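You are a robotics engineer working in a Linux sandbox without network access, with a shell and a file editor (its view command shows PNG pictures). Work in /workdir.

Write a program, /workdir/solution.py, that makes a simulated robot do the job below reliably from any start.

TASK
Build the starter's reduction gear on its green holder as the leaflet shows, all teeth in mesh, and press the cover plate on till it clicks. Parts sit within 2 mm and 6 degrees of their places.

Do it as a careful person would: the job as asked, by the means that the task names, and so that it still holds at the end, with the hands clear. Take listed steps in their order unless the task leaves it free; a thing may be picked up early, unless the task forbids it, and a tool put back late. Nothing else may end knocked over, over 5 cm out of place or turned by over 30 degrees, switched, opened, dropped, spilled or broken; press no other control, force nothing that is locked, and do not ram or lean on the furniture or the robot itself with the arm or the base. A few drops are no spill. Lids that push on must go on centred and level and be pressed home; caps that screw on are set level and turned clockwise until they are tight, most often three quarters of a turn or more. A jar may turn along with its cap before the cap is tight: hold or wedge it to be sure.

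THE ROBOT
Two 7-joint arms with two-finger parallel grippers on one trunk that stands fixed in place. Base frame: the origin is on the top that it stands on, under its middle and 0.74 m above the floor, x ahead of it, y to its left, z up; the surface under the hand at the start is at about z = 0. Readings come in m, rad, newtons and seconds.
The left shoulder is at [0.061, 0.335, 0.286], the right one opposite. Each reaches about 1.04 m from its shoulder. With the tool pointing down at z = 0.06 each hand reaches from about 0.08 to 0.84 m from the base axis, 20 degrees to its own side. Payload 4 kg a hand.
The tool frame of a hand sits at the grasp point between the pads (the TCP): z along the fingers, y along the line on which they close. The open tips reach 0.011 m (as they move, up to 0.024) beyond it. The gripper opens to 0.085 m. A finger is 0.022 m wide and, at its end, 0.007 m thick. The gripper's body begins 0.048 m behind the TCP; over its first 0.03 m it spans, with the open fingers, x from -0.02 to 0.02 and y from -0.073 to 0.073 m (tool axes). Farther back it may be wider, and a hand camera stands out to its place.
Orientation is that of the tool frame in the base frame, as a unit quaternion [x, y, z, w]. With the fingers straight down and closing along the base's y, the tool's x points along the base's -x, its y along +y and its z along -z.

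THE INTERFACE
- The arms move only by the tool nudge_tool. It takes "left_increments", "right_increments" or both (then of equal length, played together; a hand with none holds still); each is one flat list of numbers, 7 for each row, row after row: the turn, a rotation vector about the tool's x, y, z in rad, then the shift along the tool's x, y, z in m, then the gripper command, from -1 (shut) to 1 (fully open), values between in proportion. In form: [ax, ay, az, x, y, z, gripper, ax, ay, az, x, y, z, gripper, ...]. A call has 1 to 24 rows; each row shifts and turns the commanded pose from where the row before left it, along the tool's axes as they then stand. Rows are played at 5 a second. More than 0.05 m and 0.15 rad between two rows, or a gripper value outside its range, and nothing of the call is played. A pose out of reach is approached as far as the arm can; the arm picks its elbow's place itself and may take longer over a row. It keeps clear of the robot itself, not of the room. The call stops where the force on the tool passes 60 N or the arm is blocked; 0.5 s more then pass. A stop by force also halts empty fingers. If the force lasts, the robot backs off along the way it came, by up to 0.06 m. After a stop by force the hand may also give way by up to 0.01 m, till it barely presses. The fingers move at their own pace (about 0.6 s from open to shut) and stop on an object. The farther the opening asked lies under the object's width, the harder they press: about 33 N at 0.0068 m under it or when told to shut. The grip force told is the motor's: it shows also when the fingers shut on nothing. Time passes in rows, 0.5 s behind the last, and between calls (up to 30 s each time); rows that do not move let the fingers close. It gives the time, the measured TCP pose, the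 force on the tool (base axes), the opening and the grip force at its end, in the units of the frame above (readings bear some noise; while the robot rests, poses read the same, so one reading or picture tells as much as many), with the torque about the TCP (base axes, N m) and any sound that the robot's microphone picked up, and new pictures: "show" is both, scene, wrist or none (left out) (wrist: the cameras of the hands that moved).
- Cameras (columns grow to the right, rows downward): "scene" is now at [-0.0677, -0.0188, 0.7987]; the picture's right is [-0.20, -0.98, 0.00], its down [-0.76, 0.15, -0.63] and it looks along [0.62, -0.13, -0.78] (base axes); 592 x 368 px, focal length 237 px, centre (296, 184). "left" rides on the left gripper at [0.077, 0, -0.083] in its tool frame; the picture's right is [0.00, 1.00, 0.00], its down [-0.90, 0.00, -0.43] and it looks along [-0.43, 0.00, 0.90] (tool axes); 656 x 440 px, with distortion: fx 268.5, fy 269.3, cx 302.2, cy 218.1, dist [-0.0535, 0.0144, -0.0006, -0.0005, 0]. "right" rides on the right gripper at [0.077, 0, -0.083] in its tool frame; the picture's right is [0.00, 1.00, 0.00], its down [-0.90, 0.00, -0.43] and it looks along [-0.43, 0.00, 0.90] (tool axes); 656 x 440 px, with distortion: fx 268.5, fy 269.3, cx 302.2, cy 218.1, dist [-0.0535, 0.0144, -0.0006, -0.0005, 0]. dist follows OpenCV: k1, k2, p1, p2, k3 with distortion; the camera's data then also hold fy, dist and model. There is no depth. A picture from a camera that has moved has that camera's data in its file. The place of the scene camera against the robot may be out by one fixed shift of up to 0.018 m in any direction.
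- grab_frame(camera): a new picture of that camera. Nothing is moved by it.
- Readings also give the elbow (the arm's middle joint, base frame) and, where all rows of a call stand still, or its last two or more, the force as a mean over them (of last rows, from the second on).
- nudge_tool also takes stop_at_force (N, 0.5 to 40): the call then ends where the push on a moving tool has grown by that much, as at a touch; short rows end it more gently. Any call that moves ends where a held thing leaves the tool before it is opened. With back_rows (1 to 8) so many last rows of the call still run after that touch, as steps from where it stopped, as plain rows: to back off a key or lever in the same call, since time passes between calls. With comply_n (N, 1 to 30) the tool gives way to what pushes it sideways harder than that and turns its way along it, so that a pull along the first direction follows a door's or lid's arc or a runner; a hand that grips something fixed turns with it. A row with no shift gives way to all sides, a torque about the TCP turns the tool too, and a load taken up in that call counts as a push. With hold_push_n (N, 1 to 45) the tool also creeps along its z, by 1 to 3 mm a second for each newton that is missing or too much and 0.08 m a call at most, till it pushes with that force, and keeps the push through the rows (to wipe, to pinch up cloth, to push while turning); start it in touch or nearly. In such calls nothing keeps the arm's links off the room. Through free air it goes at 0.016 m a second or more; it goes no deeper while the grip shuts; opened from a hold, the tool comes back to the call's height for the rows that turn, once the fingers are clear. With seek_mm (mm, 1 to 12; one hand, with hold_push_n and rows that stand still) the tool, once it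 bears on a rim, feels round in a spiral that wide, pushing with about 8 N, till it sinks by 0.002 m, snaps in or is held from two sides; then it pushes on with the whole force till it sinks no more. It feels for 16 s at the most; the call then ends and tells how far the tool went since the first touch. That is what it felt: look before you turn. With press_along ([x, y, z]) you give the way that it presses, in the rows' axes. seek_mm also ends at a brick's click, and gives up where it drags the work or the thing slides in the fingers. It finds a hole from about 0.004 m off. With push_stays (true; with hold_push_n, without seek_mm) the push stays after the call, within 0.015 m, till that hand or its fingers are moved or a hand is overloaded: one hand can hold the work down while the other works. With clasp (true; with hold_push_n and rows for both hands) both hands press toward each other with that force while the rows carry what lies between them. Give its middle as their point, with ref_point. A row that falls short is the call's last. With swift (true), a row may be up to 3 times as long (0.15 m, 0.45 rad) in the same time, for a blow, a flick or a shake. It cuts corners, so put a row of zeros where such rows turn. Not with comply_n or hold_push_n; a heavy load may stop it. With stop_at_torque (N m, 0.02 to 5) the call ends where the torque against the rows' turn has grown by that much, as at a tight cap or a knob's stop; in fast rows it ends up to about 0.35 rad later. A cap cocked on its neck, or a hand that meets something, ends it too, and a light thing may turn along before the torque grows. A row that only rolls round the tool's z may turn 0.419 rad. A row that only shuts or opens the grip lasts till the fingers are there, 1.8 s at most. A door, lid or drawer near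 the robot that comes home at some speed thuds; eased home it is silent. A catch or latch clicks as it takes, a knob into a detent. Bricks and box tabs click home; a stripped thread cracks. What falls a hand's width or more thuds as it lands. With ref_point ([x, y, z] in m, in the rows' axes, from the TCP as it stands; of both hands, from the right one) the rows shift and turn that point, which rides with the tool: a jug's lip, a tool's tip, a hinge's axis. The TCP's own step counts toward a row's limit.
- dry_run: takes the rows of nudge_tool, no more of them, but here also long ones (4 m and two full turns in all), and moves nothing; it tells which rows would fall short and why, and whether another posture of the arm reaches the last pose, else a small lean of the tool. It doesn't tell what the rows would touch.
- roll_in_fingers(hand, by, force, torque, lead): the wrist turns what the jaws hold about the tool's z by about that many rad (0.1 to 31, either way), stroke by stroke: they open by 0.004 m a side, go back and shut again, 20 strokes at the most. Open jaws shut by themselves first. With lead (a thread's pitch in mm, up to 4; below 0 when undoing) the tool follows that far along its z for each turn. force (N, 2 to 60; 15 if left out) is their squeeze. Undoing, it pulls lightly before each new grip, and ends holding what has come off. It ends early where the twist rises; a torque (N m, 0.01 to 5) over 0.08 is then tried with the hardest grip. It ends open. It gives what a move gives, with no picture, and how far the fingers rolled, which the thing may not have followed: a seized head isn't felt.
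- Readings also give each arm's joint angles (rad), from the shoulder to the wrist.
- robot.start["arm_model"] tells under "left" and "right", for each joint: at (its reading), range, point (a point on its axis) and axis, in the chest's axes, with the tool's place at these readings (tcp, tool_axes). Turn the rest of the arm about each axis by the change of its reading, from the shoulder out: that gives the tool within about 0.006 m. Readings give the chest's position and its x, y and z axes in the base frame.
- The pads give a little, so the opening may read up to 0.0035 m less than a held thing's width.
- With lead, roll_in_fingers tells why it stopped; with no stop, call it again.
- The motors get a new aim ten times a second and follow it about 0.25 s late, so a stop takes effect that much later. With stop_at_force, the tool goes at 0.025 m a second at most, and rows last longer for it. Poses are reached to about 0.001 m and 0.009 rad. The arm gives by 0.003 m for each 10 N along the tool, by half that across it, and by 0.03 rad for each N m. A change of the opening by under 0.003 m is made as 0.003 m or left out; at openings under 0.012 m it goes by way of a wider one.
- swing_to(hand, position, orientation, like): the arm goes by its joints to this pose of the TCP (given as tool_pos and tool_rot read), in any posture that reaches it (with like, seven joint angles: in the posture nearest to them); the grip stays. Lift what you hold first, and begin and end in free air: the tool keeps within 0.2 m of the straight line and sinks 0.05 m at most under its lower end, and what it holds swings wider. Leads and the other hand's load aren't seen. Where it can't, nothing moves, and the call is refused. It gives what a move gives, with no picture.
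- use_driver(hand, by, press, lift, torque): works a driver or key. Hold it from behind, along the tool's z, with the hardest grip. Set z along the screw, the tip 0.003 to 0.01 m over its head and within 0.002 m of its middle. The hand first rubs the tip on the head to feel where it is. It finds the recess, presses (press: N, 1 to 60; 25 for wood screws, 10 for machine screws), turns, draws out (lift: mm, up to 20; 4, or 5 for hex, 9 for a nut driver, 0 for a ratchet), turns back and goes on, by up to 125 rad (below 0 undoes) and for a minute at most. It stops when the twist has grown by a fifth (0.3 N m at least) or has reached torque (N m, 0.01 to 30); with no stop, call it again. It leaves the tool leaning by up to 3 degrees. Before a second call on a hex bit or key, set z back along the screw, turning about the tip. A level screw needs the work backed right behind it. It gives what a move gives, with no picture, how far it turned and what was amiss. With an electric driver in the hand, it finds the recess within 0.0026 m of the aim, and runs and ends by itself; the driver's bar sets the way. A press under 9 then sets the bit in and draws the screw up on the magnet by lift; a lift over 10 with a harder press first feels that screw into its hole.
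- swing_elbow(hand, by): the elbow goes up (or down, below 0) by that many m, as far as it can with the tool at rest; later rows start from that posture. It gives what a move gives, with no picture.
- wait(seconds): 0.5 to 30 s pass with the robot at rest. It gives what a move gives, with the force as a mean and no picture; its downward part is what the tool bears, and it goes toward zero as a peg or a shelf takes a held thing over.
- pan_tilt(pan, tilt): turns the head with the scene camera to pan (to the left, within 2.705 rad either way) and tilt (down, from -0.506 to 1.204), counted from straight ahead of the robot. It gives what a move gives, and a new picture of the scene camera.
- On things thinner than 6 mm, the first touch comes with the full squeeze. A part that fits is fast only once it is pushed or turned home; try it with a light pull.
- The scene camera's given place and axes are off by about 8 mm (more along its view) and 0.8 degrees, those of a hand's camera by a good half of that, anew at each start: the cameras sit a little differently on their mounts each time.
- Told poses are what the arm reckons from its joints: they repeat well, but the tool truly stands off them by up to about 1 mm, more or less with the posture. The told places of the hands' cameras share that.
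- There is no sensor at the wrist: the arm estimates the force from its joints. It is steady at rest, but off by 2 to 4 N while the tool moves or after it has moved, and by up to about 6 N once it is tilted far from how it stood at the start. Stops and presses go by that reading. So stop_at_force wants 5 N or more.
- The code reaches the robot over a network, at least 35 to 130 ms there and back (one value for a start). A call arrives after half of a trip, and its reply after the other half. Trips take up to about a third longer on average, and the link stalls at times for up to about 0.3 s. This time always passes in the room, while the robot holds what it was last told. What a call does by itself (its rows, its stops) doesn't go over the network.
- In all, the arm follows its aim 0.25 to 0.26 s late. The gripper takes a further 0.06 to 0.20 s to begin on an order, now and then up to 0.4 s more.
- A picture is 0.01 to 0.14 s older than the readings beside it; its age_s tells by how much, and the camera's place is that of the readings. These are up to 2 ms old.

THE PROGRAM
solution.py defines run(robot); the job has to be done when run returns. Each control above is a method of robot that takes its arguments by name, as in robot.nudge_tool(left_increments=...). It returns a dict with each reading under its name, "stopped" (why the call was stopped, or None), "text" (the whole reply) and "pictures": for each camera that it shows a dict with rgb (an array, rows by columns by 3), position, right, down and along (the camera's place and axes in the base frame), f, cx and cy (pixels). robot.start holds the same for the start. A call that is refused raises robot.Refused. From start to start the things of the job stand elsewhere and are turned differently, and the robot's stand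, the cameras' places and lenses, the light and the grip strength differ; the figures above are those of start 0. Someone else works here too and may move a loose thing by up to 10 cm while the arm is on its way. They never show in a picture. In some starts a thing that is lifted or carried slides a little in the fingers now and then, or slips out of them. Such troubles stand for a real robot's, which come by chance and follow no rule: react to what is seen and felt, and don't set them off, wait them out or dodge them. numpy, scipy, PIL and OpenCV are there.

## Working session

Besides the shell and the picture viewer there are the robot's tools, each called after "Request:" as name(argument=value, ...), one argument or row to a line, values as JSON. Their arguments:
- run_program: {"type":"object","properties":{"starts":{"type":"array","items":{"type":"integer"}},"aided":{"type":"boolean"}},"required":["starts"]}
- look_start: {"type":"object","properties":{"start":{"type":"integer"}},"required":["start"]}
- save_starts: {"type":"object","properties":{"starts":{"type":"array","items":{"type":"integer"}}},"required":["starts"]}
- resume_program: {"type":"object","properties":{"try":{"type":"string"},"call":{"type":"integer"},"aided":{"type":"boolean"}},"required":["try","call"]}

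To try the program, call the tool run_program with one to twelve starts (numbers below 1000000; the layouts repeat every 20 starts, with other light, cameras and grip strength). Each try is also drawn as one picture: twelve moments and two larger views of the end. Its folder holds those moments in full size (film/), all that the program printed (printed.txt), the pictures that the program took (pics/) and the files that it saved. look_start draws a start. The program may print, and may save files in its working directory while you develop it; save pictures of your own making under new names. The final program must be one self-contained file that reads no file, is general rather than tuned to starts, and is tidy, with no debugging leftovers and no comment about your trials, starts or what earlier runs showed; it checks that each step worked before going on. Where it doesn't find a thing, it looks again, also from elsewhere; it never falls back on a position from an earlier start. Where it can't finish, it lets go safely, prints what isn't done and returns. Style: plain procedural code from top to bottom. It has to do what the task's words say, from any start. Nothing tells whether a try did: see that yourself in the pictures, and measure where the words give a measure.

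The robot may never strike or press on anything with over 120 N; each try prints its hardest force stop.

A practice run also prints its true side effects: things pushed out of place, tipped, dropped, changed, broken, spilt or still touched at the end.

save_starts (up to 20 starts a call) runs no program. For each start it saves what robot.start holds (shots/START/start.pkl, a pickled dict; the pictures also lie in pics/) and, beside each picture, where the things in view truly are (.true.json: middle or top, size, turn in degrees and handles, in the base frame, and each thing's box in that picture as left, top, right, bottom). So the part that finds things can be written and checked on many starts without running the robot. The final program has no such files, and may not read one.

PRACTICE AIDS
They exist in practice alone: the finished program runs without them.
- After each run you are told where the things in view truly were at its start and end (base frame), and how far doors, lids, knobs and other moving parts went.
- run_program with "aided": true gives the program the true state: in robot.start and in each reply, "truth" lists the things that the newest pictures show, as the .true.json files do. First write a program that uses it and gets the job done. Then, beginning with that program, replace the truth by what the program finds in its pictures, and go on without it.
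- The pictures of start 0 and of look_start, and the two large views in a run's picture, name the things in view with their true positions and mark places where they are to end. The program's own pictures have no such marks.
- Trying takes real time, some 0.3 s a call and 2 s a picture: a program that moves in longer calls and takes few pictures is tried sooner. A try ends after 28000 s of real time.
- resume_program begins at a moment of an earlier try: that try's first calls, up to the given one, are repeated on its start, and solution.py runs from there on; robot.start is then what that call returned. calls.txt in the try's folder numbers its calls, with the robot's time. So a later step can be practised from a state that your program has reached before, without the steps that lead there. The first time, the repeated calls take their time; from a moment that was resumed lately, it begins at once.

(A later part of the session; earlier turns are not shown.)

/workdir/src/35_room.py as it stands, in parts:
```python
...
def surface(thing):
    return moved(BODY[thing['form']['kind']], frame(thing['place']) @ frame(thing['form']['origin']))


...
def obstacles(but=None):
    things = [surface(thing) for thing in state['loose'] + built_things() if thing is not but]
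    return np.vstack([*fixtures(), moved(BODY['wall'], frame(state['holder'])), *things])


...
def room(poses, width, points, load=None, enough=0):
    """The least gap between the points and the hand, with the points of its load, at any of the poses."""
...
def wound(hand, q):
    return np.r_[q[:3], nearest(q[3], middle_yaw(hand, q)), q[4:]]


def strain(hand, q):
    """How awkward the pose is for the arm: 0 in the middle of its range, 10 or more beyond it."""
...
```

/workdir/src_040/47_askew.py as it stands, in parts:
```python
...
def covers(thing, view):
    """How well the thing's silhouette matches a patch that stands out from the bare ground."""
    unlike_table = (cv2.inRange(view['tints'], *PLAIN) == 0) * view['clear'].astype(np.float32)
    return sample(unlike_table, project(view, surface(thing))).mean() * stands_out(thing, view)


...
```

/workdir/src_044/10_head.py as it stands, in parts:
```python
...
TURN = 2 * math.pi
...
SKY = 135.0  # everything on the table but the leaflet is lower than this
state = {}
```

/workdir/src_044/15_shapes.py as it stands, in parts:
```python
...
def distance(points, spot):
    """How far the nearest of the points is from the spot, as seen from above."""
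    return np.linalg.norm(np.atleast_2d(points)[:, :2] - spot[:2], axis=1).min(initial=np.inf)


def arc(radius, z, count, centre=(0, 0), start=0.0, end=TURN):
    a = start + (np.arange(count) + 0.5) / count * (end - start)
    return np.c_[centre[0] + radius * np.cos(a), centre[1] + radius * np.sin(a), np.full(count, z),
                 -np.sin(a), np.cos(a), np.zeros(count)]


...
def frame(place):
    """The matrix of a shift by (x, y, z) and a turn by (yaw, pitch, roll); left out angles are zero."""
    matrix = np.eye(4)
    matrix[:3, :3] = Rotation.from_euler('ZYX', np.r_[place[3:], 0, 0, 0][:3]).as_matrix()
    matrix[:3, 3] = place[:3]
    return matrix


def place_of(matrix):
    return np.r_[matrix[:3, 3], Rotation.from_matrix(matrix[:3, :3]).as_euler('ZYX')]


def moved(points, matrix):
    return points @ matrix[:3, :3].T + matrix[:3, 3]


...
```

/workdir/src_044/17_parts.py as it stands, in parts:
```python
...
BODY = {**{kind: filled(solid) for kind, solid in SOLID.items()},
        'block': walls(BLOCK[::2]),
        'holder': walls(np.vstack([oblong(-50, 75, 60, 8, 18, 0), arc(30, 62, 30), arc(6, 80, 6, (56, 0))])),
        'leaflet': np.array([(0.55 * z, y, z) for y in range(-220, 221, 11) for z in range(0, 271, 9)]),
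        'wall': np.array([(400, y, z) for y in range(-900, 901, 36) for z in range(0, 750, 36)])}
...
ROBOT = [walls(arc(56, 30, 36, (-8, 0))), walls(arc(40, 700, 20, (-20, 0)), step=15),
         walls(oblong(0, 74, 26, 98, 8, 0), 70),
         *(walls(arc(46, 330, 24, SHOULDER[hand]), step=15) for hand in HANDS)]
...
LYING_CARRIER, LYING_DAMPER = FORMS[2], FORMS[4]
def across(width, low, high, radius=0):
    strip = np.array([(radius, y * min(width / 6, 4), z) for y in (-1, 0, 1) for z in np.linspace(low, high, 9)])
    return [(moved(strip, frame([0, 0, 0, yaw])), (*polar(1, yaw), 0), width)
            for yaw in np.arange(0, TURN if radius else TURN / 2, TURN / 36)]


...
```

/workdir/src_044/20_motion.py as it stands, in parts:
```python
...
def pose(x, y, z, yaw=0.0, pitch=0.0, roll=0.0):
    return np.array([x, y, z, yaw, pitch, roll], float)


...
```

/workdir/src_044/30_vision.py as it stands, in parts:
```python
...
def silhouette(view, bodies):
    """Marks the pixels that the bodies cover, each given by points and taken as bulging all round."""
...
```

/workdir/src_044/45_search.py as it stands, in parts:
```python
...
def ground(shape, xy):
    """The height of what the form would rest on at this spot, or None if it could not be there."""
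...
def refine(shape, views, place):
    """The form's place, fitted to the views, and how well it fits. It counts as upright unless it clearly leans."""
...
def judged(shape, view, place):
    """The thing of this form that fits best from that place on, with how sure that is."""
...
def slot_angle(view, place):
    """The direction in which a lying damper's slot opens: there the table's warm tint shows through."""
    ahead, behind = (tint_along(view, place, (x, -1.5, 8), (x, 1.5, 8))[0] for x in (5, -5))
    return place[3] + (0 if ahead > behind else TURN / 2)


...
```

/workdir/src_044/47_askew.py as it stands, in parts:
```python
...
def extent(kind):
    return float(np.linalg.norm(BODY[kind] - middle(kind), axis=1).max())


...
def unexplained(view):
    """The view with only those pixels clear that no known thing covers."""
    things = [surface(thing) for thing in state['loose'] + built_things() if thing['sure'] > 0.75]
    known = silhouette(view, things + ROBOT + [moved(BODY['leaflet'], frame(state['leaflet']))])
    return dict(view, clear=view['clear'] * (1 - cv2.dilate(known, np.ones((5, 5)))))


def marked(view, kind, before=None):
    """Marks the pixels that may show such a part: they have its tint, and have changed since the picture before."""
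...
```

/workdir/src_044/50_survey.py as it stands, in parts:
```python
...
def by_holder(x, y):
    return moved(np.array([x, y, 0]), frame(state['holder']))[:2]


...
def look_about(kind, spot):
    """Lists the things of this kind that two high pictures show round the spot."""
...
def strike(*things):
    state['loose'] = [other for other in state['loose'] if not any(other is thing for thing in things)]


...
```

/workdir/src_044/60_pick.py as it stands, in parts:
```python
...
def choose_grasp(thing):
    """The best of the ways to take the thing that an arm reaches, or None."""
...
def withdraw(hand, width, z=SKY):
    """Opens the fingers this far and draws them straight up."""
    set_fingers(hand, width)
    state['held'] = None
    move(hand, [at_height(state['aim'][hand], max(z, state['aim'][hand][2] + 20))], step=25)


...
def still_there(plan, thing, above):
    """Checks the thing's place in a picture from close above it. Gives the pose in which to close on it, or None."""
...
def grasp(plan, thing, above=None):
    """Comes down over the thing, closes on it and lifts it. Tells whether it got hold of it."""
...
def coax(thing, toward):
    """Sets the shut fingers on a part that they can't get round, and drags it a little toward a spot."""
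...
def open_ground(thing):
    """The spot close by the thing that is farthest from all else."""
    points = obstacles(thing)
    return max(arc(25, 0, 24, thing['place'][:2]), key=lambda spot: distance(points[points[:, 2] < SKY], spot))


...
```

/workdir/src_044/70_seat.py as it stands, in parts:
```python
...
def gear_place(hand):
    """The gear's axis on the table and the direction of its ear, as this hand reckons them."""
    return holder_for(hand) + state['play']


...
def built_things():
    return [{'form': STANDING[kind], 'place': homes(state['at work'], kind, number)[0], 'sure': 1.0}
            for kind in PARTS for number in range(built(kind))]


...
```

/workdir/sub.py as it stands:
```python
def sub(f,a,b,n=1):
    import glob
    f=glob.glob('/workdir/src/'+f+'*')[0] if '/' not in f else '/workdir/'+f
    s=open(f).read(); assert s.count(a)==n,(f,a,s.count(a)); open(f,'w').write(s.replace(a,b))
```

```bash
cd /workdir && cat src/70_seat.py src/90_run.py src/30_vision.py; cat dev/late.py dev/drop.py
```

```text
# ---------------------------------------------------------------- putting a part into the gear

def gear_place(hand):
    """The gear's axis on the table and the direction of its ear, as this hand reckons them."""
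    return holder_for(hand) + state['play']


def homes(hand, kind, number=None):
    """The places, all alike, in which the part of this kind and number, or else the next one, is at home."""
    *axis, floor, ear = gear_place(hand)
    number = built(kind) if number is None else number
    pocket, pin = (first + number * TURN / 3 for first in (ear + TURN / 2, state['pin']))
    meshed = pin - (48 * (pin - ear - TURN / 2) - TURN / 2) / 18
    out, yaw, count = {'case': ((0, 0), ear, 1), 'damper': (polar(42.95, pocket), pocket, 2),
                       'ring': ((0, 0), pocket, 3), 'bush': (polar(18.75, pin), 0, 18),
                       'planet': (polar(18.75, pin), meshed, 18)}.get(kind, ((0, 0), pin, 18))
    return [pose(*np.add(axis, out), floor + PARTS[kind]['seat'], yaw + k * TURN / count) for k in range(count)]


def entries(hand, kind, relation):
    """The poses in which the hand would hold the part at home, given the place of its own axes in the hand's."""
    return [wound(hand, place_of(frame(home) @ np.linalg.inv(relation))) for home in homes(hand, kind)]


def built_things():
    return [{'form': STANDING[kind], 'place': homes(state['at work'], kind, number)[0], 'sure': 1.0}
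            for kind in PARTS for number in range(built(kind))]


def note_gear(view):
    """Notes how the case and the carrier's pins stand in a picture from above."""
    hand = view['camera']
    rim = placed(CASE_RIM, [0, 0, PARTS['case']['seat']])
    axis, sure = fit(lambda place: [(view, placed(rim, place))], holder_for(hand), [2, 2, 0.2, 0.03])
    if sure > 0.5:
        state['play'] = (axis - holder_for(hand)) * [0.5, 0.5, 0, 1]
    if built('carrier') and not built('sun'):
        bushes = [turned(placed(BUSH, [18.75, 0, 66]), yaw) for yaw in THIRDS[:built('bush')]]
        top = placed(np.vstack([threefold(PIN), *bushes]), [0, 0, PARTS['carrier']['seat']])
        yaws = state['pin'] + np.arange(-TURN / 6, TURN / 6, 0.02)
        outlines = [flattened(placed(top, [0, 0, axis[2], yaw]), view, axis, 90) for yaw in yaws]
        _, best, _ = match([view], outlines, axis, 30, 0.3)
        guess = [*axis[:3], yaws[best[len(best) // 2, len(best) // 2]]]
        state['pin'] = fit(lambda place: [(view, placed(top, place))], guess, [0.3, 0.3, 0.1, 0.05])[0][3]


def seen_home(hand, kind):
    """How distinctly, from 0 to 1, a picture shows the next part of this kind in its place."""
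    state['width'][hand] = OPEN
    view = look_down(hand, state['holder'], state['aim'][hand][3], back=28)
    if view is None:
        return 0.0
    note_gear(view)
    _, _, distinct, seen = find_edges(view, placed(MARKS[kind], homes(hand, kind)[0]), 2)
    return np.median(distinct[seen]) if seen.any() else 0.0


def insert(hand, kind, q):
    """Lowers the held part, feeling for its hole if need be, as far as the fingers can go with it."""
    part, width = PARTS[kind], state['held']['width']
    clear = 0 if kind == 'case' else floor_of(hand) + RIM + 1 - hand_points(q, width)[:, 2].min()
    drop = max(part['drop'], clear)
    lead = load_points()[np.argmin(moved(load_points(), frame(q))[:, 2])]
    for seek, twist in ((3, 0), (4, 0.12), (5, -0.12)):
        q = q + pose(0, 0, 0, twist * (kind in ('planet', 'sun')))
        hover = raised(q, part['entry'] + 4)
        move(hand, [hover], step=20)
        trim(hand, hover, 0.45, lead)
        for _ in range(2):
            if not holds(hand):
                return False
            if move(hand, [raised(q, drop)], step=2, stop_at_force=6):
                return True
        bear_down(hand, 8, seek_mm=seek)
        miss = measured(hand) - q
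        if miss[2] < max(drop, 6) + 2 and np.hypot(*miss[:2]) < seek + 2:
            return move(hand, [at_height(state['aim'][hand], q[2] + max(drop, miss[2]))], step=10)
        move(hand, [raised(state['aim'][hand], 20)], step=20)
    return False


def seat(hand, kind):
    """Carries the held part to the gear and lets it go once it has entered its place. Tells whether it did."""
    poses = entries(hand, kind, frame(state['held']['place']) @ frame(state['held']['form']['origin']))
    for q in sorted(poses, key=lambda q: strain(hand, q) + 0.2 * abs(q[3] - state['aim'][hand][3])):
        if holds(hand) and go(hand, aloft(q), then=[raised(q, PARTS[kind]['drop'])]):
            if not insert(hand, kind, q):
                return False
            withdraw(hand, state['held']['width'] + 7, state['aim'][hand][2] + 25)
            return True
    return False


def press_home(hand, kind):
    """Presses the part down with the finger tips, and tells whether they then rest where its top should be."""
    part = PARTS[kind]
    q = pose(*homes(hand, kind)[0][:2], floor_of(hand) + part['top'] + tip_reach(part['tips']), state['aim'][hand][3])
    state['width'][hand] = part['tips']
    move(hand, [at_height(q, max(state['aim'][hand][2], q[2] + 20))])
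    move(hand, [raised(q, 12)], step=8, stop_at_force=8)
    move(hand, [raised(q, -4)], step=2, stop_at_force=7)
    for force in part['press']:
        if measured(hand)[2] > q[2] + 1.5 or kind == 'cover' and 'snap' not in state['heard']:
            bear_down(hand, force)
    down = abs(measured(hand)[2] - q[2]) < 1.5
    withdraw(hand, part['tips'])
    return down


def clear_gear(kind, before, pressed):
    """Gets a part that has gone astray out of the gear, going by what has changed since the pictures before.

    Tells whether the part has fallen into its place instead, and is home.
    """
    hand = before[0]['camera']
    for _ in range(6):
        state['width'][hand] = OPEN
        views = [look(hand, old['tool']) for old in before] if take_turn(hand) else []
        views = [marked(view, kind, old) for view, old in zip(views, before) if view]
        if len(views) < 2:
            return False
        note_gear(views[0])
        stray = locate(kind, views, state['holder'], 48, (min(70, PARTS[kind]['seat'] + BODY[kind][:, 2].min()), 93))
        if stray['sure'] < 0.3:
            return False
        own = frame(stray['place']) @ frame(stray['form']['origin'])
        if not pressed and lean_of(own) < 0.3 and distance(stray['place'], homes(hand, kind)[0]) < 3:
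            pressed = True
            if press_home(hand, kind) and seen_home(hand, kind) > 0.5:
                return True
        elif not set_right(stray):
            coax(stray, gear_place(hand))
    return False


def build_in(kind):
    """Gets the next part of this kind into the gear, trying anew where that fails. Tells whether it is home."""
    before, surveys = look_round(state['at work'], state['holder'], SKY + extent(kind)), 0
    state['heard'] = ''
    for _ in range(24):
        if listed_as(kind):
            plan = fetch(listed_as(kind)[0])
        elif state['suspects']:
            plan = investigate(kind, state['suspects'].pop(0)['place'])
        elif surveys < 3:
            state['may lie'].add(kind)
            plan, surveys = take_stock(wide=surveys > 0), surveys + 1
        else:
            return False
        if plan is None:
            continue
        hand = plan['hand']
        seated = not plan['detour'] and seat(hand, kind)
        if seated and press_home(hand, kind) and seen_home(hand, kind) > 0.5:
            return True
        last_seen = put_down(hand) if holds(hand) else state['aim'][hand]
        if last_seen is None:
            continue
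        withdraw(hand, plan['open'])
        if before and distance(last_seen, state['holder']) < 140 and clear_gear(kind, before, seated):
            return True
        look_about(kind, last_seen)
    return False


# ---------------------------------------------------------------- the job

def begin(robot):
    state.clear()
    state.update({
        'robot': robot,
        'reply': robot.start,
        'heard': '',
        'at work': None,  # the hand that may move over the table; the other one is parked
        'mount': {},
        'holder seen by': {},
        'play': np.zeros(4),  # how the case sits off the holder's axes
        'pin': 0.0,  # the direction of the carrier's first pin
        'loose': [],
        'suspects': [],
        'misses': [],
        'clutter': np.zeros((0, 2)),
        'may lie': {'carrier'},
        'held': None,
        'built': []})
    state['aim'] = {hand: measured(hand) for hand in HANDS}
    state['trail'] = {hand: [] for hand in HANDS}
    state['width'] = {hand: OPEN for hand in HANDS}


def look_over():
    if not find_holder():
        return
    park('left')
    if any(take_turn(hand) for hand in HANDS):
        take_stock()


def build():
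    """Builds the parts in, in the order of the leaflet, as far as that goes."""
    while state['at work'] and missing() and build_in(missing()[0]):
        state['built'].append(missing()[0])
        state['suspects'] = []


def leave_off():
    """Sets down what is still held, and takes the hand away from the gear."""
    hand = state['at work']
    if hand and holds(hand):
        put_down(hand)
    if hand:
        park(hand)


def report():
    if 'holder' not in state:
        print('Not done: the green holder is nowhere to be seen, so no part is built in.')
    elif missing():
        print('Not done. Still to be built in: ' + ', '.join(missing()) + '.')
    elif 'snap' not in state['heard']:
        print('The gear is built and its cover is pressed down, but it was not heard to click.')
    else:
        print('The gear is built and its cover has clicked on.')


def run(robot):
    begin(robot)
    for step in (look_over, build, leave_off):
        try:
            step()
        except robot.Refused as refusal:
            print('The robot refused a step:', refusal)
    report()
# ---------------------------------------------------------------- pictures

def picture(camera):
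    """The newest picture of a camera, with the place from which it was taken."""
    view = dict(state['reply']['pictures'][camera], camera=camera)
    u, _, v = np.linalg.svd(np.stack([view['right'], view['down'], view['along']], axis=1))
    view['told'] = u @ v
    view['tones'] = cv2.GaussianBlur(16 * np.sqrt(view['rgb'].astype(np.float32) + 8), (0, 0), 0.6)
    if camera == 'scene':
        view.update(eye=np.array(view['position']) * 1000, axes=view['told'], fy=view['f'], dist=np.zeros(5),
                    clear=np.ones(view['rgb'].shape[:2], np.uint8))
        return view
    view.update(tool=measured(camera), width=opening(camera))
    return tinted(masked(mounted(view, state['mount'].get(camera))))


def mounted(view, mount):
    """The view with the camera's mount (a shift from the grasp point and a small turn) applied."""
    if mount is None:
        mount = np.r_[(np.array(view['position']) * 1000 - view['tool'][:3]) @ view['told'], 0, 0, 0]
    return dict(view, mount=mount, eye=view['tool'][:3] + view['told'] @ mount[:3],
                axes=view['told'] @ Rotation.from_rotvec(mount[3:]).as_matrix())


def project(view, points):
    q = (points - view['eye']) @ view['axes']
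    depth = np.maximum(q[..., 2], 0.45 * np.linalg.norm(q, axis=-1))
    x, y = q[..., 0] / depth, q[..., 1] / depth
    k1, k2, p1, p2, k3 = view['dist']
    r2 = x * x + y * y
    scale = 1 + r2 * (k1 + r2 * (k2 + r2 * k3))
    return np.stack([view['cx'] + view['f'] * (x * scale + 2 * p1 * x * y + p2 * (r2 + 2 * x * x)),
                     view['cy'] + view['fy'] * (y * scale + p1 * (r2 + 2 * y * y) + 2 * p2 * x * y)], axis=-1)


def in_base(outline, tool):
    turn = axes_of(tool)
    return np.c_[outline[:, :3] @ turn.T + tool[:3], outline[:, 3:] @ turn.T]


def silhouette(view, bodies):
    """Marks the pixels that the bodies cover, each given by points and taken as bulging all round."""
    covered = np.zeros(view['rgb'].shape[:2], np.uint8)
    for points in bodies:
        pixels = project(view, points[(points - view['eye']) @ view['axes'][:, 2] > 0])
        if len(pixels):
            cv2.fillConvexPoly(covered, cv2.convexHull(np.round(pixels).astype(np.int32)), 1)
    return covered


def masked(view):
    """Marks the pixels that the hand's own fingers leave clear."""
    tip, half = tip_reach(view['width']), view['width'] / 2
    blocks = [[(x, side * y, z) for x in (-wide, wide) for y, z in corners] for side in (-1, 1) for wide, corners in (
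        (11.5, [(half, tip + 0.5), (half + 8, tip + 0.5), (half, tip - 38), (half + 13, tip - 38)]),
        (20, [(half, tip - 39), (half + 28, tip - 39), (73, -70), (8, -70)]))]
    blocks.append([(x, y, z) for x in (-25, 25) for y in (-38, 38) for z in (-48, -75)])
    bodies = [np.array(block) @ axes_of(view['tool']).T + view['tool'][:3] for block in blocks]
    return dict(view, clear=1 - silhouette(view, bodies))


def sample(image, pixels, how=cv2.INTER_LINEAR):
    pixels = np.asarray(pixels, np.float32)
    if pixels.ndim == 2:
        return sample(image, pixels[None], how)[0]
    return cv2.remap(image, pixels[..., 0], pixels[..., 1], how)


def find_edges(view, outline, reach):
    """For each point of the outline: the nearby edge in the picture, its normal, and how distinct it is."""
    pixels = project(view, outline[:, :3])
    way = project(view, outline[:, :3] + 0.1 * outline[:, 3:]) - pixels
    way /= np.linalg.norm(way, axis=1, keepdims=True) + 1e-9
    normal = way[:, ::-1] * [1, -1]
    steps = np.arange(-reach - 0.75, reach + 0.8, 0.25)
    cuts = pixels[:, None] + steps[:, None] * normal[:, None]
    profile = sum(sample(view['tones'], cuts + shift * way[:, None], cv2.INTER_CUBIC) for shift in (-0.8, 0, 0.8))
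    slope = np.linalg.norm(profile[:, 4:] - profile[:, :-4], axis=2) / 3
    steps = steps[3:-3]
    peaks = (slope[:, 1:-1] >= slope[:, 2:]) & (slope[:, 1:-1] > slope[:, :-2])
    best = np.argmax(peaks * slope[:, 1:-1] * np.exp(-(steps / reach) ** 2), axis=1)
    each = np.arange(len(best))
    a, b, c = (slope[each, best + k] for k in range(3))
    offset = steps[best] + 0.25 * np.clip(0.5 * (a - c) / np.minimum(a - 2 * b + c, -1e-6), -1, 1)
    glare = profile.min(axis=(1, 2)) > 3 * 253
    seen = (sample(view['clear'], cuts[:, [0, -1]], cv2.INTER_NEAREST).min(axis=1) > 0) & ~glare
    return pixels + offset[:, None] * normal, normal, seen * peaks[each, best] * np.clip(b / 12, 0, 1), seen


def fit(scene, guess, spread, reaches=(3, 2, 1.5, 1.5)):
    """Adjusts the numbers till the outlines of scene(numbers), pairs of view and outline, lie on edges.

    The spread says how far each number may be from its guess. Gives the numbers, and the share of
    the outlines in sight that found its edges.
    """
    guess, spread = np.array(guess, float), np.array(spread, float)
    shift = np.zeros(len(guess))

    def misses(shift):
        pairs = scene(guess + shift * spread)
        return np.concatenate([np.sum((project(view, outline[:, :3]) - pixels) * normal, axis=1)
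                               for (view, outline), (pixels, normal, _, _) in zip(pairs, found)])

    def softened(shift):
        miss = 4 * weights * misses(shift) / reach
        return np.r_[reach / 4 * np.sign(miss) * np.sqrt(np.log1p(miss * miss)), 0.3 * shift]

    for reach in reaches:
        found = [find_edges(view, outline, reach) for view, outline in scene(guess + shift * spread)]
        weights = np.concatenate([edges[2] for edges in found])
        shift = least_squares(softened, shift, max_nfev=6).x
    in_sight = sum(edges[3].sum() for edges in found)
    return guess + shift * spread, np.sum(weights * np.exp(-misses(shift) ** 2)) / max(in_sight, 0.3 * len(weights))


def overhead(view, centre, half, z, cell, layer='tones'):
    """The level z of the picture as seen from above (x along the rows), and how well each cell is seen."""
    steps = np.arange(-half, half + cell / 2, cell)
    x, y = np.meshgrid(centre[0] + steps, centre[1] + steps, indexing='ij')
    points = np.stack([x, y, np.full_like(x, z)], axis=-1)
    pixels = project(view, points)
    steep = (view['eye'][2] - z) / np.linalg.norm(points - view['eye'], axis=-1)
    ahead = (points - view['eye']) @ view['axes'][:, 2] > 0.5 * np.linalg.norm(points - view['eye'], axis=-1)
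    seen = sample(cv2.erode(view['clear'], np.ones((7, 7), np.uint8), borderValue=0), pixels, cv2.INTER_NEAREST)
    return sample(view[layer], pixels), (seen * ahead * np.maximum(steep - 0.55, 0)).astype(np.float32), points


def tinted(view):
    """Adds each pixel's warmth, greenness and lightness, counted from those of the table about it."""
    red, green, blue = np.moveaxis(2 * np.log(view['tones']), -1, 0)
    tints = np.stack([red - blue, green - (red + blue) / 2, green], axis=-1)
    image, weight, _ = overhead(dict(view, tints=tints), view['eye'], 250, 0, 6, 'tints')
    table = image[(weight > 0) & (image[..., 0] > 0.15) & (image[..., 0] < 0.72) & (image[..., 1] < 0.1)]
    tints -= np.median(table, axis=0) if len(table) else np.float32([0.43, 0.03, 10.4])
    coarse = tints[::4, ::4]
    bare = (np.abs(coarse) < [0.17, 0.04, 0.5]).all(axis=2).astype(np.float32)
    drift = cv2.GaussianBlur(coarse * bare[..., None], (0, 0), 12)
    drift /= cv2.GaussianBlur(bare, (0, 0), 12)[..., None] + 0.03
    return dict(view, tints=tints - cv2.resize(drift, tints.shape[1::-1]))


def grain(image):
    """Edges as vectors that turn twice as fast as the edge does, of length 1 where it is distinct."""
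    gx, gy = (cv2.Sobel(image, cv2.CV_32F, *order, scale=0.125) for order in ((0, 1), (1, 0)))
    xx, yy, xy = (gx * gx).sum(axis=2), (gy * gy).sum(axis=2), (gx * gy).sum(axis=2)
    return np.stack([xx - yy, 2 * xy], axis=-1) / (xx + yy + 25)[..., None]


def stencil(outline, cell):
    """The outline drawn on cells, in three layers: the two of its grain, and the plain count."""
    half = math.ceil(np.abs(outline[:, :2]).max() / cell) + 2
    kernel = np.zeros((2 * half + 1, 2 * half + 1, 3), np.float32)
    where = np.round(outline[:, :2] / cell).astype(int) + half
    tx, ty = outline[:, 3], outline[:, 4]
    np.add.at(kernel, (where[:, 0], where[:, 1]), np.c_[ty * ty - tx * tx, -2 * tx * ty, np.ones(len(outline))])
    return kernel / len(outline)


def match(views, outlines, centre, half, cell):
    """How well the best of the outlines, all on one level, fits at each cell round the centre, and which that is."""
    total = weights = 0
    for view in views:
        image, weight, points = overhead(view, centre, half, outlines[0][0, 2], cell)
        total, weights = total + grain(image) * weight[..., None], weights + weight
    field = total / np.maximum(weights, 0.05)[..., None]
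    scores = [sum(cv2.filter2D(field[..., k], -1, kernel[..., k], borderType=cv2.BORDER_CONSTANT) for k in range(2))
              for kernel in (stencil(outline, cell) for outline in outlines)]
    return np.max(scores, axis=0), np.argmax(scores, axis=0), points


def peak(score):
    return np.unravel_index(np.argmax(score), score.shape)


def best_cells(score, apart, least, count):
    score = score + 0.01 * cv2.blur(score, (5, 5))
    top = score >= cv2.dilate(score, np.ones((2 * apart + 1, 2 * apart + 1), np.uint8))
    cells = np.argwhere(top & (score > least))
    return [tuple(cell) for cell in cells[np.argsort(-score[tuple(cells.T)])[:count]]]



# practice only: lets parts fall on purpose, to try the recovery
_rng=np.random.default_rng(); _plan={'at':None}
_bi_drop=build_in
def build_in(kind):
    big=PARTS[kind]['count']==1
    _plan['at']=None
    plain=np.abs(np.array(state['robot'].start['pictures']['scene']['position'])-[-0.0831, 0.0105, 0.7818]).max()<2e-4
    if not plain and _rng.random()<(0.6 if big else 0.12): _plan['at']='seat'; _plan['share']=_rng.uniform(0.8,1.15)
    return _bi_drop(kind)
_play_drop=play
def play(hand,path,**o):
    names=[sys._getframe(i).f_code.co_name for i in range(1,6)]
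    here='grasp' if names[1]=='grasp' else 'seat' if names[1]=='go' and 'seat' in names else None
    if state['held'] and _plan['at'] and here==_plan['at'] and len(path)>4 and not o.get('stop_at_force'):
        _plan['at']=None; k=max(1,min(len(path)-2,int(_plan['share']*(len(path)-1))-3)); path=path[:k+3]
        rows=increments(hand,path)[hand+'_increments']; w=state['width'][hand]
        for i in range(k-1,len(path)-1): rows[7*i+6]=float(min(1,2*(state['held']['width']+9)/OPEN-1))
        state['reply']=state['robot'].nudge_tool(**{hand+'_increments':rows},show='none')
        state['aim'][hand]=measured(hand)
        _play_drop(hand,[state['aim'][hand]]*4,show='none')
        log('DROPPED',state['held']['form']['kind'],here,fmt(measured(hand)),'w %.1f'%opening(hand))
        return 'dropped'
    return _play_drop(hand,path,**o)

# practice only: lets parts fall on purpose, to try the recovery
_rng=np.random.default_rng(); _plan={'at':None}
_bi_drop=build_in
def build_in(kind):
    big=PARTS[kind]['count']==1
    _plan['at']=None
    if _rng.random()<(0.42 if big else 0.22): _plan['at']=_rng.choice(['grasp','seat'],p=[0.4,0.6]); _plan['share']=_rng.uniform(0.15,1.0)
    return _bi_drop(kind)
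_play_drop=play
def play(hand,path,**o):
    names=[sys._getframe(i).f_code.co_name for i in range(1,6)]
    here='grasp' if names[1]=='grasp' else 'seat' if names[1]=='go' and 'seat' in names else None
    if state['held'] and _plan['at'] and here==_plan['at'] and len(path)>4 and not o.get('stop_at_force'):
        _plan['at']=None; k=max(1,int(_plan['share']*(len(path)-1))-3); path=path[:k+3]
        rows=increments(hand,path)[hand+'_increments']; w=state['width'][hand]
        for i in range(k-1,len(path)-1): rows[7*i+6]=float(min(1,2*(state['held']['width']+9)/OPEN-1))
        state['reply']=state['robot'].nudge_tool(**{hand+'_increments':rows},show='none')
        state['aim'][hand]=measured(hand)
        _play_drop(hand,[state['aim'][hand]]*4,show='none')
        log('DROPPED',state['held']['form']['kind'],here,fmt(measured(hand)),'w %.1f'%opening(hand))
        return 'dropped'
    return _play_drop(hand,path,**o)
```

```bash
cd /workdir && cp -r src src_045 && cat > ed11.py <<'EOF'
from sub import sub
# 1. more spots for setting down; spots that were used before count against it
sub('60', '''    spots = [by_holder(x, y) for x in range(-190, 101, 35) for y in range(-280, 281, 35)]
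    gaps = [distance(points[points[:, 2] < SKY], xy) for xy in spots]
    size = extent(held['form']['kind'])
    for rank,''', '''    size = extent(held['form']['kind'])
    spots = free_spots(hand, size, points)
    for rank,''')
sub('60', '''        for (xy, gap), yaw in itertools.product(zip(spots, gaps), np.arange(0, TURN, TURN / 8)):
            goal = wound(hand, place_of(frame([*xy, floor - foot + fall, yaw]) @ frame(q)))
            cost = strain(hand, goal) + strain(hand, wound(hand, pose(*xy, 30))) + max(0, size + 80 - gap) / 30
            cost += 5 * rank + max(0, fall - 8) / (4 if shape else 1) + 0.2 * abs(goal[3] - state['aim'][hand][3])
            options += [(cost, rank, goal, shape, pose(*xy, floor, yaw))] if gap > size + 25 else []
''', '''        for (xy, unfit), yaw in itertools.product(spots, np.arange(0, TURN, TURN / 8)):
            goal = wound(hand, place_of(frame([*xy, floor - foot + fall, yaw]) @ frame(q)))
            cost = unfit + strain(hand, goal) + 0.2 * abs(goal[3] - state['aim'][hand][3])
            cost += 5 * rank + max(0, fall - 8) / (4 if shape else 1)
            options.append((cost, rank, goal, shape, pose(*xy, floor, yaw)))
''')
sub('60', '''def put_down(hand):''', '''def free_spots(hand, size, points):
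    """Spots on the table that have room for a part of this size, each with how ill it suits."""
    spots = [by_holder(x, y) for x in range(-190, 101, 25) for y in range(-330, 331, 30)]
    gaps = [distance(points[points[:, 2] < SKY], xy) - size for xy in spots]
    return [(xy, strain(hand, wound(hand, pose(*xy, 30))) + max(0, 80 - gap) / 30 + 2 * misses_at(xy, within=70))
            for xy, gap in zip(spots, gaps) if gap > 5]


def put_down(hand):''')
sub('60', '''    state['loose'] += [{'form': shape, 'place': place, 'sure': 1.0}] if known else []
''', '''    state['loose'] += [{'form': shape, 'place': place, 'sure': 1.0}] if known else []
    state['misses'].append((None, spot))
''')
sub('50', '''def promise(thing):''', '''def misses_at(spot, kind=None, within=15):
    """How often a part of this kind was sought there in vain or, with no kind, any part had to be shifted there."""
    return sum(distance(place, spot) < within for sought, place in state['misses'] if sought == kind)


def promise(thing):''')
sub('50', '''    misses = sum(distance(spot, thing['place']) < 15 for kind, spot in state['misses'] if kind == thing['form']['kind'])
    far = np.clip((away - 420) / 80, 0, 1)
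''', '''    far, misses = np.clip((away - 420) / 80, 0, 1), misses_at(thing['place'], thing['form']['kind'])
''')
# 2. a second sighting in the same place adds to a faint one
sub('60', '''    if seen['sure'] < 0.55 or promise(seen) < 0.2:
''', '''    if seen['form'] is thing['form'] and distance(seen['place'], near) < 3:
        seen['sure'] += np.clip((thing['sure'] - seen['sure']) / 2, 0, 0.13)
    if seen['sure'] < 0.55 or promise(seen) < 0.2:
''')
sub('60', '''        seen = judged(LYING_DAMPER, view, pose(*seen['place'][:3], slot_angle(view, seen['place'])))
''', '''        seen['place'], _ = refine(LYING_DAMPER, [view], pose(*seen['place'][:3], slot_angle(view, seen['place'])))
''')
# 3. keep at a part that could not be taken
sub('60', '''def set_right(thing):
    """Takes up a part that lies askew and sets it on the table. Tells whether there was a way to try."""
    plan = choose_grasp(thing)
    if plan and grasp(plan, thing):
        look_about(thing['form']['kind'], put_down(plan['hand']))
    state['misses'].append((None, thing['place']))
    return plan is not None


''', '')
sub('60', '''def open_ground(thing):
    """The spot close by the thing that is farthest from all else."""
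    points = obstacles(thing)
    return max(arc(25, 0, 24, thing['place'][:2]), key=lambda spot: distance(points[points[:, 2] < SKY], spot))
''', '''def open_ground(thing):
    """A spot near the thing, on the side on which there is most room."""
    points = obstacles(thing)
    rays = zip(*(arc(radius, 0, 24, thing['place'][:2]) for radius in (20, 40, 60)))
    return max(rays, key=lambda ray: sum(distance(points[points[:, 2] < SKY], spot) for spot in ray))[0]


def set_right(thing, toward=None):
    """Takes up a part that lies askew and sets it on the table. Tells whether it did.

    If there is no way to take it, or that has failed twice running, it is dragged toward a spot or onto open ground.
    """
    plan = choose_grasp(thing) if misses_at(thing['place']) % 3 < 2 else None
    state['misses'].append((None, thing['place']))
    if plan and grasp(plan, thing):
        look_about(thing['form']['kind'], put_down(plan['hand']))
        return True
    if plan is None:
        coax(thing, open_ground(thing) if toward is None else toward)
    return False
''')
sub('60', '''    if not set_right(thing):
        coax(thing, open_ground(thing))
        look_about(kind, spot)
''', '''    if not set_right(thing):
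        look_about(kind, spot)
''')
sub('60', '''                strike(thing)
                set_right(thing)
                return None
''', '''                strike(thing)
                return None if set_right(thing) else look_about(kind, expected)
''')
sub('70', '''        elif not set_right(stray):
            coax(stray, gear_place(hand))
''', '''        else:
            set_right(stray, gear_place(hand))
''')
# 4. grips that failed count against their like
sub('60', '''            bother = 0.7 * (hand != state['at work']) + 0.1 * abs(goal[3] - state['aim'][hand][3])
            options.append({'hand': hand, 'pose': goal, 'hover': goal + (max(depth, 2) + 14) * back,
                            'width': width, 'open': opened, 'detour': detour,
                            'cost': strain(hand, goal) + awkward + tilted + cramped + unsure + bother})
    return sorted(options, key=lambda plan: (plan['detour'], plan['cost']))
''', '''            bother = 0.7 * (hand != state['at work']) + 0.1 * abs(goal[3] - state['aim'][hand][3])
            if failures_like(goal) < 1.5:
                cost = strain(hand, goal) + awkward + tilted + cramped + unsure + bother + 4 * failures_like(goal)
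                options.append({'hand': hand, 'pose': goal, 'hover': goal + (max(depth, 2) + 14) * back,
                                'width': width, 'open': opened, 'detour': detour, 'cost': cost})
    return sorted(options, key=lambda plan: (plan['detour'], plan['cost']))
''')
sub('60', '''def grasp_options(thing):''', '''def failures_like(q):
    """How often a grip has failed in this pose. Poses that are much like it count in part."""
    return sum(math.exp(-np.sum(((q - old) / pose(12, 12, 12, 0.4, 0.4, 0.4)) ** 2)) for old in state['failed grips'])


def grasp_options(thing):''')
sub('60', '''        q = still_there(plan, thing, above) if above else plan['pose']
    if q is not None:
''', '''        q = still_there(plan, thing, above) if above else plan['pose']
        if q is None:
            withdraw(hand, plan['open'])
            return False
''')
sub('90', '''        'misses': [],
''', '''        'misses': [],
        'failed grips': [],
''')
sub('60', '''            return True
    withdraw(hand, plan['open'])
    return False


def fetch''', '''            return True
    state['failed grips'].append(plan['pose'])
    withdraw(hand, plan['open'])
    return False


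def fetch''')
# 5. the sun can be taken by its teeth
sub('17', '''           'sun': across(11.7, 82, 98),''', '''           'sun': across(11.7, 82, 98) + across(17.2, 64, 75),''')
# 7. the block is as brown as a bush
sub('47', '''def unexplained(view):
    """The view with only those pixels clear that no known thing covers."""
    things = [surface(thing) for thing in state['loose'] + built_things() if thing['sure'] > 0.75]
    known = silhouette(view, things + ROBOT + [moved(BODY['leaflet'], frame(state['leaflet']))])
''', '''def unexplained(view, kind):
    """The view with only those pixels clear that no known thing covers which might pass for such a part."""
    things = [surface(thing) for thing in state['loose'] + built_things() if thing['sure'] > 0.75]
    fixed = ['leaflet'] + ['block'] * (kind == 'bush' and 'block' in state)
    known = silhouette(view, things + ROBOT + [moved(BODY[name], frame(state[name])) for name in fixed])
''')
sub('47', '''[unexplained(view) for view in views]''', '''[unexplained(view, kind) for view in views]''')
sub('60', '''[marked(unexplained(view), kind) for view in views]''', '''[marked(unexplained(view, kind), kind) for view in views]''')
EOF
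python ed11.py && grep -n "def grasp(" -A32 src/60_pick.py; cat dev/log.py; cat lib.py; cat t52.py
```

```text
174:def grasp(plan, thing, above=None):
175-    """Comes down over the thing, closes on it and lifts it. Tells whether it got hold of it."""
176-    hand, q = plan['hand'], None
177-    state['width'][hand] = plan['open']
178-    if (go(hand, over(plan), then=[plan['pose']], but=thing)
179-            and move(hand, [plan['hover']], step=15, show='wrist', stop_at_force=12)):
180-        q = still_there(plan, thing, above) if above else plan['pose']
181-        if q is None:
182-            withdraw(hand, plan['open'])
183-            return False
184-        move(hand, [q + plan['hover'] - plan['pose'], q], step=5, stop_at_force=9)
185-    if q is not None and measured(hand)[2] < q[2] + 2.5:
186-        set_fingers(hand, max(0.0, plan['width'] - 8))
187-        miss = place_of(np.linalg.inv(frame(measured(hand))) @ frame(q))
188-        place = place_of(frame(miss * pose(1, 0, 1, 0, 1, 0)) @ np.linalg.inv(frame(q)) @ frame(thing['place']))
189-        if abs(opening(hand) - plan['width']) < (2 if above else 3.5):
190-            state['held'] = {'form': thing['form'], 'width': opening(hand), 'place': place}
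191-            strike(thing)
192-            if move(hand, [raised(q, 8)], step=4):
193-                move(hand, [aloft(q)], step=25)
194-            return True
195-    state['failed grips'].append(plan['pose'])
196-    withdraw(hand, plan['open'])
197-    return False
198-
199-
200-def fetch(thing):
201-    """Takes a close look at the thing and lifts it. Gives the way in which it was taken, or None."""
202-    kind, plan, tried = thing['form']['kind'], choose_grasp(thing), False
203-    for _ in range(4):
204-        hand = state['at work']
205-        state['width'][hand] = OPEN
206-        yaw = (plan['pose'] if plan else state['aim'][hand])[3]


import pickle,time,sys,traceback
np.set_printoptions(suppress=True,precision=2,linewidth=200)
LOG=open('log.txt','w'); VIEWS=[]; CALLS=[0]; LAST=['']; T0=time.time()
def log(*a): print(f"[{CALLS[0]} {state['reply'].get('time',0):.0f}s]",*a,file=LOG,flush=True)
def fmt(q): return '('+' '.join(f'{x:.1f}' for x in q[:3])+' | '+' '.join(f'{x:.3f}' for x in q[3:])+')'
class Counted:
    def __init__(s,r): s.r=r; s.start=r.start; s.Refused=r.Refused
    def __getattr__(s,n):
        f=getattr(s.r,n)
        def g(**k):
            CALLS[0]+=1
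            r=f(**k)
            if n in('swing_elbow','swing_to'): print(CALLS[0],'ELBOW',n,k['hand'],np.array(state['reply'][k['hand']+'_joint angles']),np.array(r[k['hand']+'_joint angles']),r['stopped'],file=JL,flush=True)
            if n=='dry_run' and 'every row is in reach' not in r['text']:
                t=r['text'].replace('\n',' '); t=t[t.find('(row')+1:][:40]
                if t!=LAST[0]: log('DRY',r['text'][:170].replace('\n',' '))
                LAST[0]=t
            return r
        return g
def wrap(name,after):
    f=globals()[name]
    def g(*a,**k):
        r=f(*a,**k); after(r,*a,**k); return r
    globals()[name]=g
JL=open('joints.txt','w')
def a_play(r,hand,path,**o):
    m=measured(hand); e=m-path[-1]; rp=state['reply']
    print(CALLS[0],hand[0],sys._getframe(3).f_code.co_name,fmt(m),np.array(rp[hand+'_joint angles']),np.array(rp[hand+'_elbow']),file=JL,flush=True)
    if r or o.get('hold_push_n') or o.get('stop_at_force') or np.abs(e)[:3].max()>2.5 or np.abs(e)[3:].max()>0.03:
        log('  ',sys._getframe(2).f_code.co_name,sys._getframe(3).f_code.co_name,hand[0],fmt(m),'e',fmt(e),'F',rp[hand+'_ft_force'],'w %.1f'%opening(hand),{k:v for k,v in o.items() if k not in('show','press_along')},(r or '')[11:90],rp.get('heard',''))
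    elif rp.get('heard'): log('  HEARD',rp['heard'])
wrap('play',a_play)
def ix(f): return ([g is f for g in FORMS]+[True]).index(True) if 'outline' in f else f
def a_picture(v,c):
    if c=='scene': return
    v['truth']=state['reply'].get('truth'); v['n']=CALLS[0]
    d={k:x for k,x in v.items() if k not in('tones','tints','clear','past_fingers','rgb')}
    d.update(png=cv2.imencode('.png',v['rgb'])[1],who=[sys._getframe(i).f_code.co_name for i in range(2,6)],held=state.get('held') and (ix(state['held']['form']),state['held']['place']),built=len(state['built']))
    VIEWS.append(d)
wrap('picture',a_picture)
def name(t): return t['form']['kind']+('-askew' if is_askew(t['form']) else '' if t['form'] is STANDING[t['form']['kind']] else '-blank' if t['form'] is BLANK_DAMPER else '-lying')
def snap():
    d={k:v for k,v in state.items() if k not in('robot','reply','loose','held','trail','suspects')}
    d.update(loose=[dict(t,form=ix(t['form'])) for t in state['loose']],held=state['held'] and dict(state['held'],form=ix(state['held']['form'])),calls=CALLS[0])
    pickle.dump(d,open(f'state{CALLS[0]:04d}.pkl','wb'))
def brief(ts): return ' '.join(f"{name(t)}({t['place'][0]:.0f},{t['place'][1]:.0f}){t['sure']:.2f}" for t in ts)
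def sus(): return ' suspects '+' '.join(f"({p['place'][0]:.0f},{p['place'][1]:.0f}){promise(p):.2f}" for p in state['suspects'])
def a_stock(r,wide=False):
    log('STOCK',wide,state['holder seen by'],state.get('block'),state['leaflet']); log('  ',brief(state['loose']),sus()); snap()
wrap('take_stock',a_stock)
wrap('revisit',lambda r,t,v:log(' revisit',name(t),fmt(t['place']),'->',r and (name(r),fmt(r['place']),round(r['sure'],2))))
wrap('choose_grasp',lambda r,t:log(' choose',name(t),r and (r['hand'],fmt(r['pose']),r['detour'],r['width'],round(r['open'],1),'deep %.1f'%(np.linalg.norm((r['hover']-r['pose'])[:3])-14))))
wrap('refine',lambda r,sh,V,p:sys._getframe(2).f_code.co_name=='still_there' and log('  refine',len(V),fmt(r[0]-p),round(r[1],2)))
wrap('grasp',lambda r,p,t,a=None:log(' grasp',r,'w %.1f'%opening(p['hand']),state['held'] and fmt(state['held']['place'])))
wrap('note_gear',lambda r,v:log(' gear',state['play'],'pin %.3f'%state['pin']))
wrap('seen_home',lambda r,h,k:log(' seen',k,'%.2f'%r))
wrap('insert',lambda r,h,k,q:log(' insert',r,fmt(measured(h)-q)))
wrap('put_down',lambda r,h:log(' PUT DOWN',r))
wrap('look_about',lambda r,k,s:(log(' ABOUT',fmt(s),brief(t for t in state['loose'] if t['form']['kind']==k),sus()),snap()))
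wrap('press_home',lambda r,h,k:log(' press',r,state['heard']))
KEY={'case':'gear case','carrier':'planet carrier','damper':'gear damper','ring':'ring gear','bush':'planet bush','planet':'planet gear','sun':'sun gear','cover':'cover plate'}
def truth_of(v,kind):
    t=v.get('truth') or []
    if isinstance(t,dict): t=[x for l in t.values() for x in (l['things'] if isinstance(l,dict) else l)]
    return [x for x in t if x['name']==KEY[kind]]
def a_locate(r,k,V,spot,*a):
    own=frame(r['place'])@frame(r['form']['origin']); c=moved(middle(k),own)
    log(' LOCATE',k,'%.2f'%r['sure'],c,'tilt %.0f'%math.degrees(lean_of(own)),'TRUE',[(x['centre'],x['tilt']) for x in truth_of(V[0],k) if np.hypot(*(np.array(x['centre'][:2])*1000-spot[:2]))<90])
wrap('locate',a_locate)

wrap('coax',lambda r,t,w:log(' COAXED'))
wrap('clear_gear',lambda r,*a:log(' CLEAR',r))
_bi=build_in
def build_in(k):
    snap(); r=_bi(k); log('BUILT',k,r,'real %.0f'%(time.time()-T0)); return r
_run=run
def run(robot):
    try: _run(Counted(robot))
    except Exception: log(traceback.format_exc()); raise
    finally: pickle.dump(VIEWS,open('views.pkl','wb'))
import glob,json,pickle,sys,time
for _f in sorted(glob.glob('/workdir/src/[0-9]*.py')): exec(compile(open(_f).read(),_f,'exec'))
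from PIL import Image
np.set_printoptions(suppress=True,precision=2,linewidth=170)
def save(ims,cols=3,name='/workdir/pics/s.png'):
    h=max(i.shape[0] for i in ims); w=max(i.shape[1] for i in ims); S=np.zeros((h*((len(ims)+cols-1)//cols),w*cols,3),np.uint8)
    for i,im in enumerate(ims):
        if im.ndim==2: im=np.repeat(im[...,None],3,2)
        S[(i//cols)*h:(i//cols)*h+im.shape[0],(i%cols)*w:(i%cols)*w+im.shape[1]]=np.clip(im,0,255)
    Image.fromarray(S).save(name)
def overlay(v,E,n=300,col=(255,0,0),margin=8,text=''):
    uv=project(v,E[:,:3]); c=(uv.max(0)+uv.min(0))/2
    half=(uv.max(0)-uv.min(0)).max()/2+margin; z=n/(2*half)
    im=cv2.warpAffine(v['rgb'],np.array([[z,0,(half-c[0])*z],[0,z,(half-c[1])*z]]),(n,n),flags=cv2.INTER_CUBIC)
    im=(255*(im/255.)**0.75).astype(np.uint8)
    if col:
        for q in (uv+half-c)*z: cv2.circle(im,(int(q[0]*16),int(q[1]*16)),14,col,-1,cv2.LINE_AA,4)
    cv2.putText(im,text,(2,12),0,0.4,(255,255,0),1)
    return im
def start_views(s):
    state.update(reply=pickle.load(open(f'/workdir/shots/{s}/start.pkl','rb')),mount={})
    return [picture(c) for c in ('scene','left','right')]

def load_survey(s,run=None):
    f=sorted(glob.glob(f'/workdir/runs/{run or "*"}_start{s}/survey.pkl'))[-1]
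    d=pickle.load(open(f,'rb')); state.update(d)
    for v in d['views']: v['tones']=cv2.GaussianBlur(16*np.sqrt(v['rgb'].astype(np.float32)+8),(0,0),0.6)
    d['views'][:]=[tinted(v) for v in d['views']]
    state['holder']=np.mean(list(d['holder seen by'].values()),axis=0)
    th={}
    for v in d['views']:
        t=v.get('truth') or []
        if isinstance(t,dict): t=[x for l in t.values() for x in (l['things'] if isinstance(l,dict) else l)]
        for x in t: th[(x['name'],tuple(np.round(np.array(x['centre'])[:2]*100)))]=x
    return d['views'],list(th.values())
def mosaic(V,c=(280,0),half=480,z=0,cell=1.5):
    ims,ws=[],[]
    for v in V:
        im,w,P=overhead(v,c,half,z,cell); ims.append(im); ws.append(w)
    ims=np.array(ims); ws=np.array(ws)**6
    m=(ims*ws[...,None]).sum(0)/(ws.sum(0)[...,None]+1e-12)
    return np.clip(m**2/256-8,0,255)[::-1,::-1].astype(np.uint8).copy()
def run_dir(r): return (glob.glob(f'/workdir/runs/{r}') or sorted(glob.glob(f'/workdir/runs/{r}*')))[-1]
def load_views(r,pick=None):
    V=pickle.load(open(run_dir(r)+'/views.pkl','rb'))
    return V
def full(v):
    v=dict(v); v['rgb']=cv2.imdecode(v['png'],1)
    v['tones']=cv2.GaussianBlur(16*np.sqrt(v['rgb'].astype(np.float32)+8),(0,0),0.6)
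    state['held']=v['held'] and {"form":FORMS[v["held"][0]] if isinstance(v["held"][0],int) else v["held"][0],'place':v['held'][1]}
    return tinted(masked(v))
def load_state(r,n=None):
    state['may lie']=set(PARTS); state['clutter']=np.zeros((0,2))
    f=sorted(glob.glob(run_dir(r)+'/state*.pkl'))
    f=f[0] if n is None else [x for x in f if int(x[-8:-4])<=n][-1]
    d=pickle.load(open(f,'rb')); un=lambda t:dict(t,form=FORMS[t["form"]] if isinstance(t["form"],int) else t["form"])
    state.update(d); state.update(suspects=[],loose=[un(t) for t in d["loose"]],built=[t if isinstance(t,str) else FORMS[t["form"]]["kind"] for t in d["built"]],held=d["held"] and un(d["held"]))
def truths(v):
    t=v.get('truth') or []
    if isinstance(t,dict): t=[x for l in t.values() for x in (l['things'] if isinstance(l,dict) else l)]
    return t
def fmt(q): return '('+' '.join(f'{x:.1f}' for x in q[:3])+' | '+' '.join(f'{x:.3f}' for x in q[3:])+')'
# offline: a part lying on the gear is taken at many leans; does put_down find a way off the gear?
from lib import *
class Mock:
    Refused=RuntimeError
    def dry_run(s,**k): return {'text':'every row is in reach'}
kind=sys.argv[1]; n={'case':51,'carrier':112,'damper':231,'ring':261,'bush':335,'planet':462,'sun':543,'cover':568}[kind]
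def fresh():
    load_state('043_start83',n); state['robot']=Mock(); state['trail']={h:[] for h in HANDS}; state['at work']='right'
    state['loose']=[t for t in state['loose'] if t['form']['kind']!=kind]
fresh(); print(kind,state['built'])
g=gear_place('right')
own={'ring':[*g[:2],88.5,g[3]+math.pi+0.21],'cover':[g[0]+15,g[1],96,0.3,0.2],'case':[g[0]+20,g[1],63,1.0,0.15],'carrier':[g[0]+60,g[1],105,0,-1.4],
     'sun':[g[0]+80,g[1]+10,101,0,-1.57],'planet':[g[0]+5,g[1]+20,92,0,0.3],'bush':[g[0]+5,g[1]+3,83,0,1.57],'damper':[g[0]+5,g[1]+3,82,0,1.57]}[kind]
th=askew(kind,frame(own),1.0)
O=[p for p in grasp_options(th) if p['hand']=='right']
def move(hand,poses,**k): state['aim'][hand]=poses[-1]; return True
def ease_arm(h): pass
def holds(h): return True
def set_fingers(h,w): REL.append(moved(load_points(),frame(state['aim'][h])).mean(0) if state['held'] else None)
import lib; lib.move,lib.ease_arm,lib.holds,lib.set_fingers=move,ease_arm,holds,set_fingers
print(len(O),"options")
for p in O[:3]+O[10:200:70]:
    fresh(); REL=[]; q=p['pose']; state['held']={'form':th['form'],'width':p['width'],'place':place_of(np.linalg.inv(frame(q))@frame(th['place']))}
    state['width']['right']=max(0,p['width']-8); state['aim']['right']=aloft(q); t0=time.time()
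    r=room([aloft(q)],0,obstacles(),load_points())
    put_down('right'); print(fmt(q),p['width'],'room %.1f'%r,'let go %.0f from the gear, z %.0f'%(distance(REL[0],g),REL[0][2]),'t %.1f'%(time.time()-t0))
```

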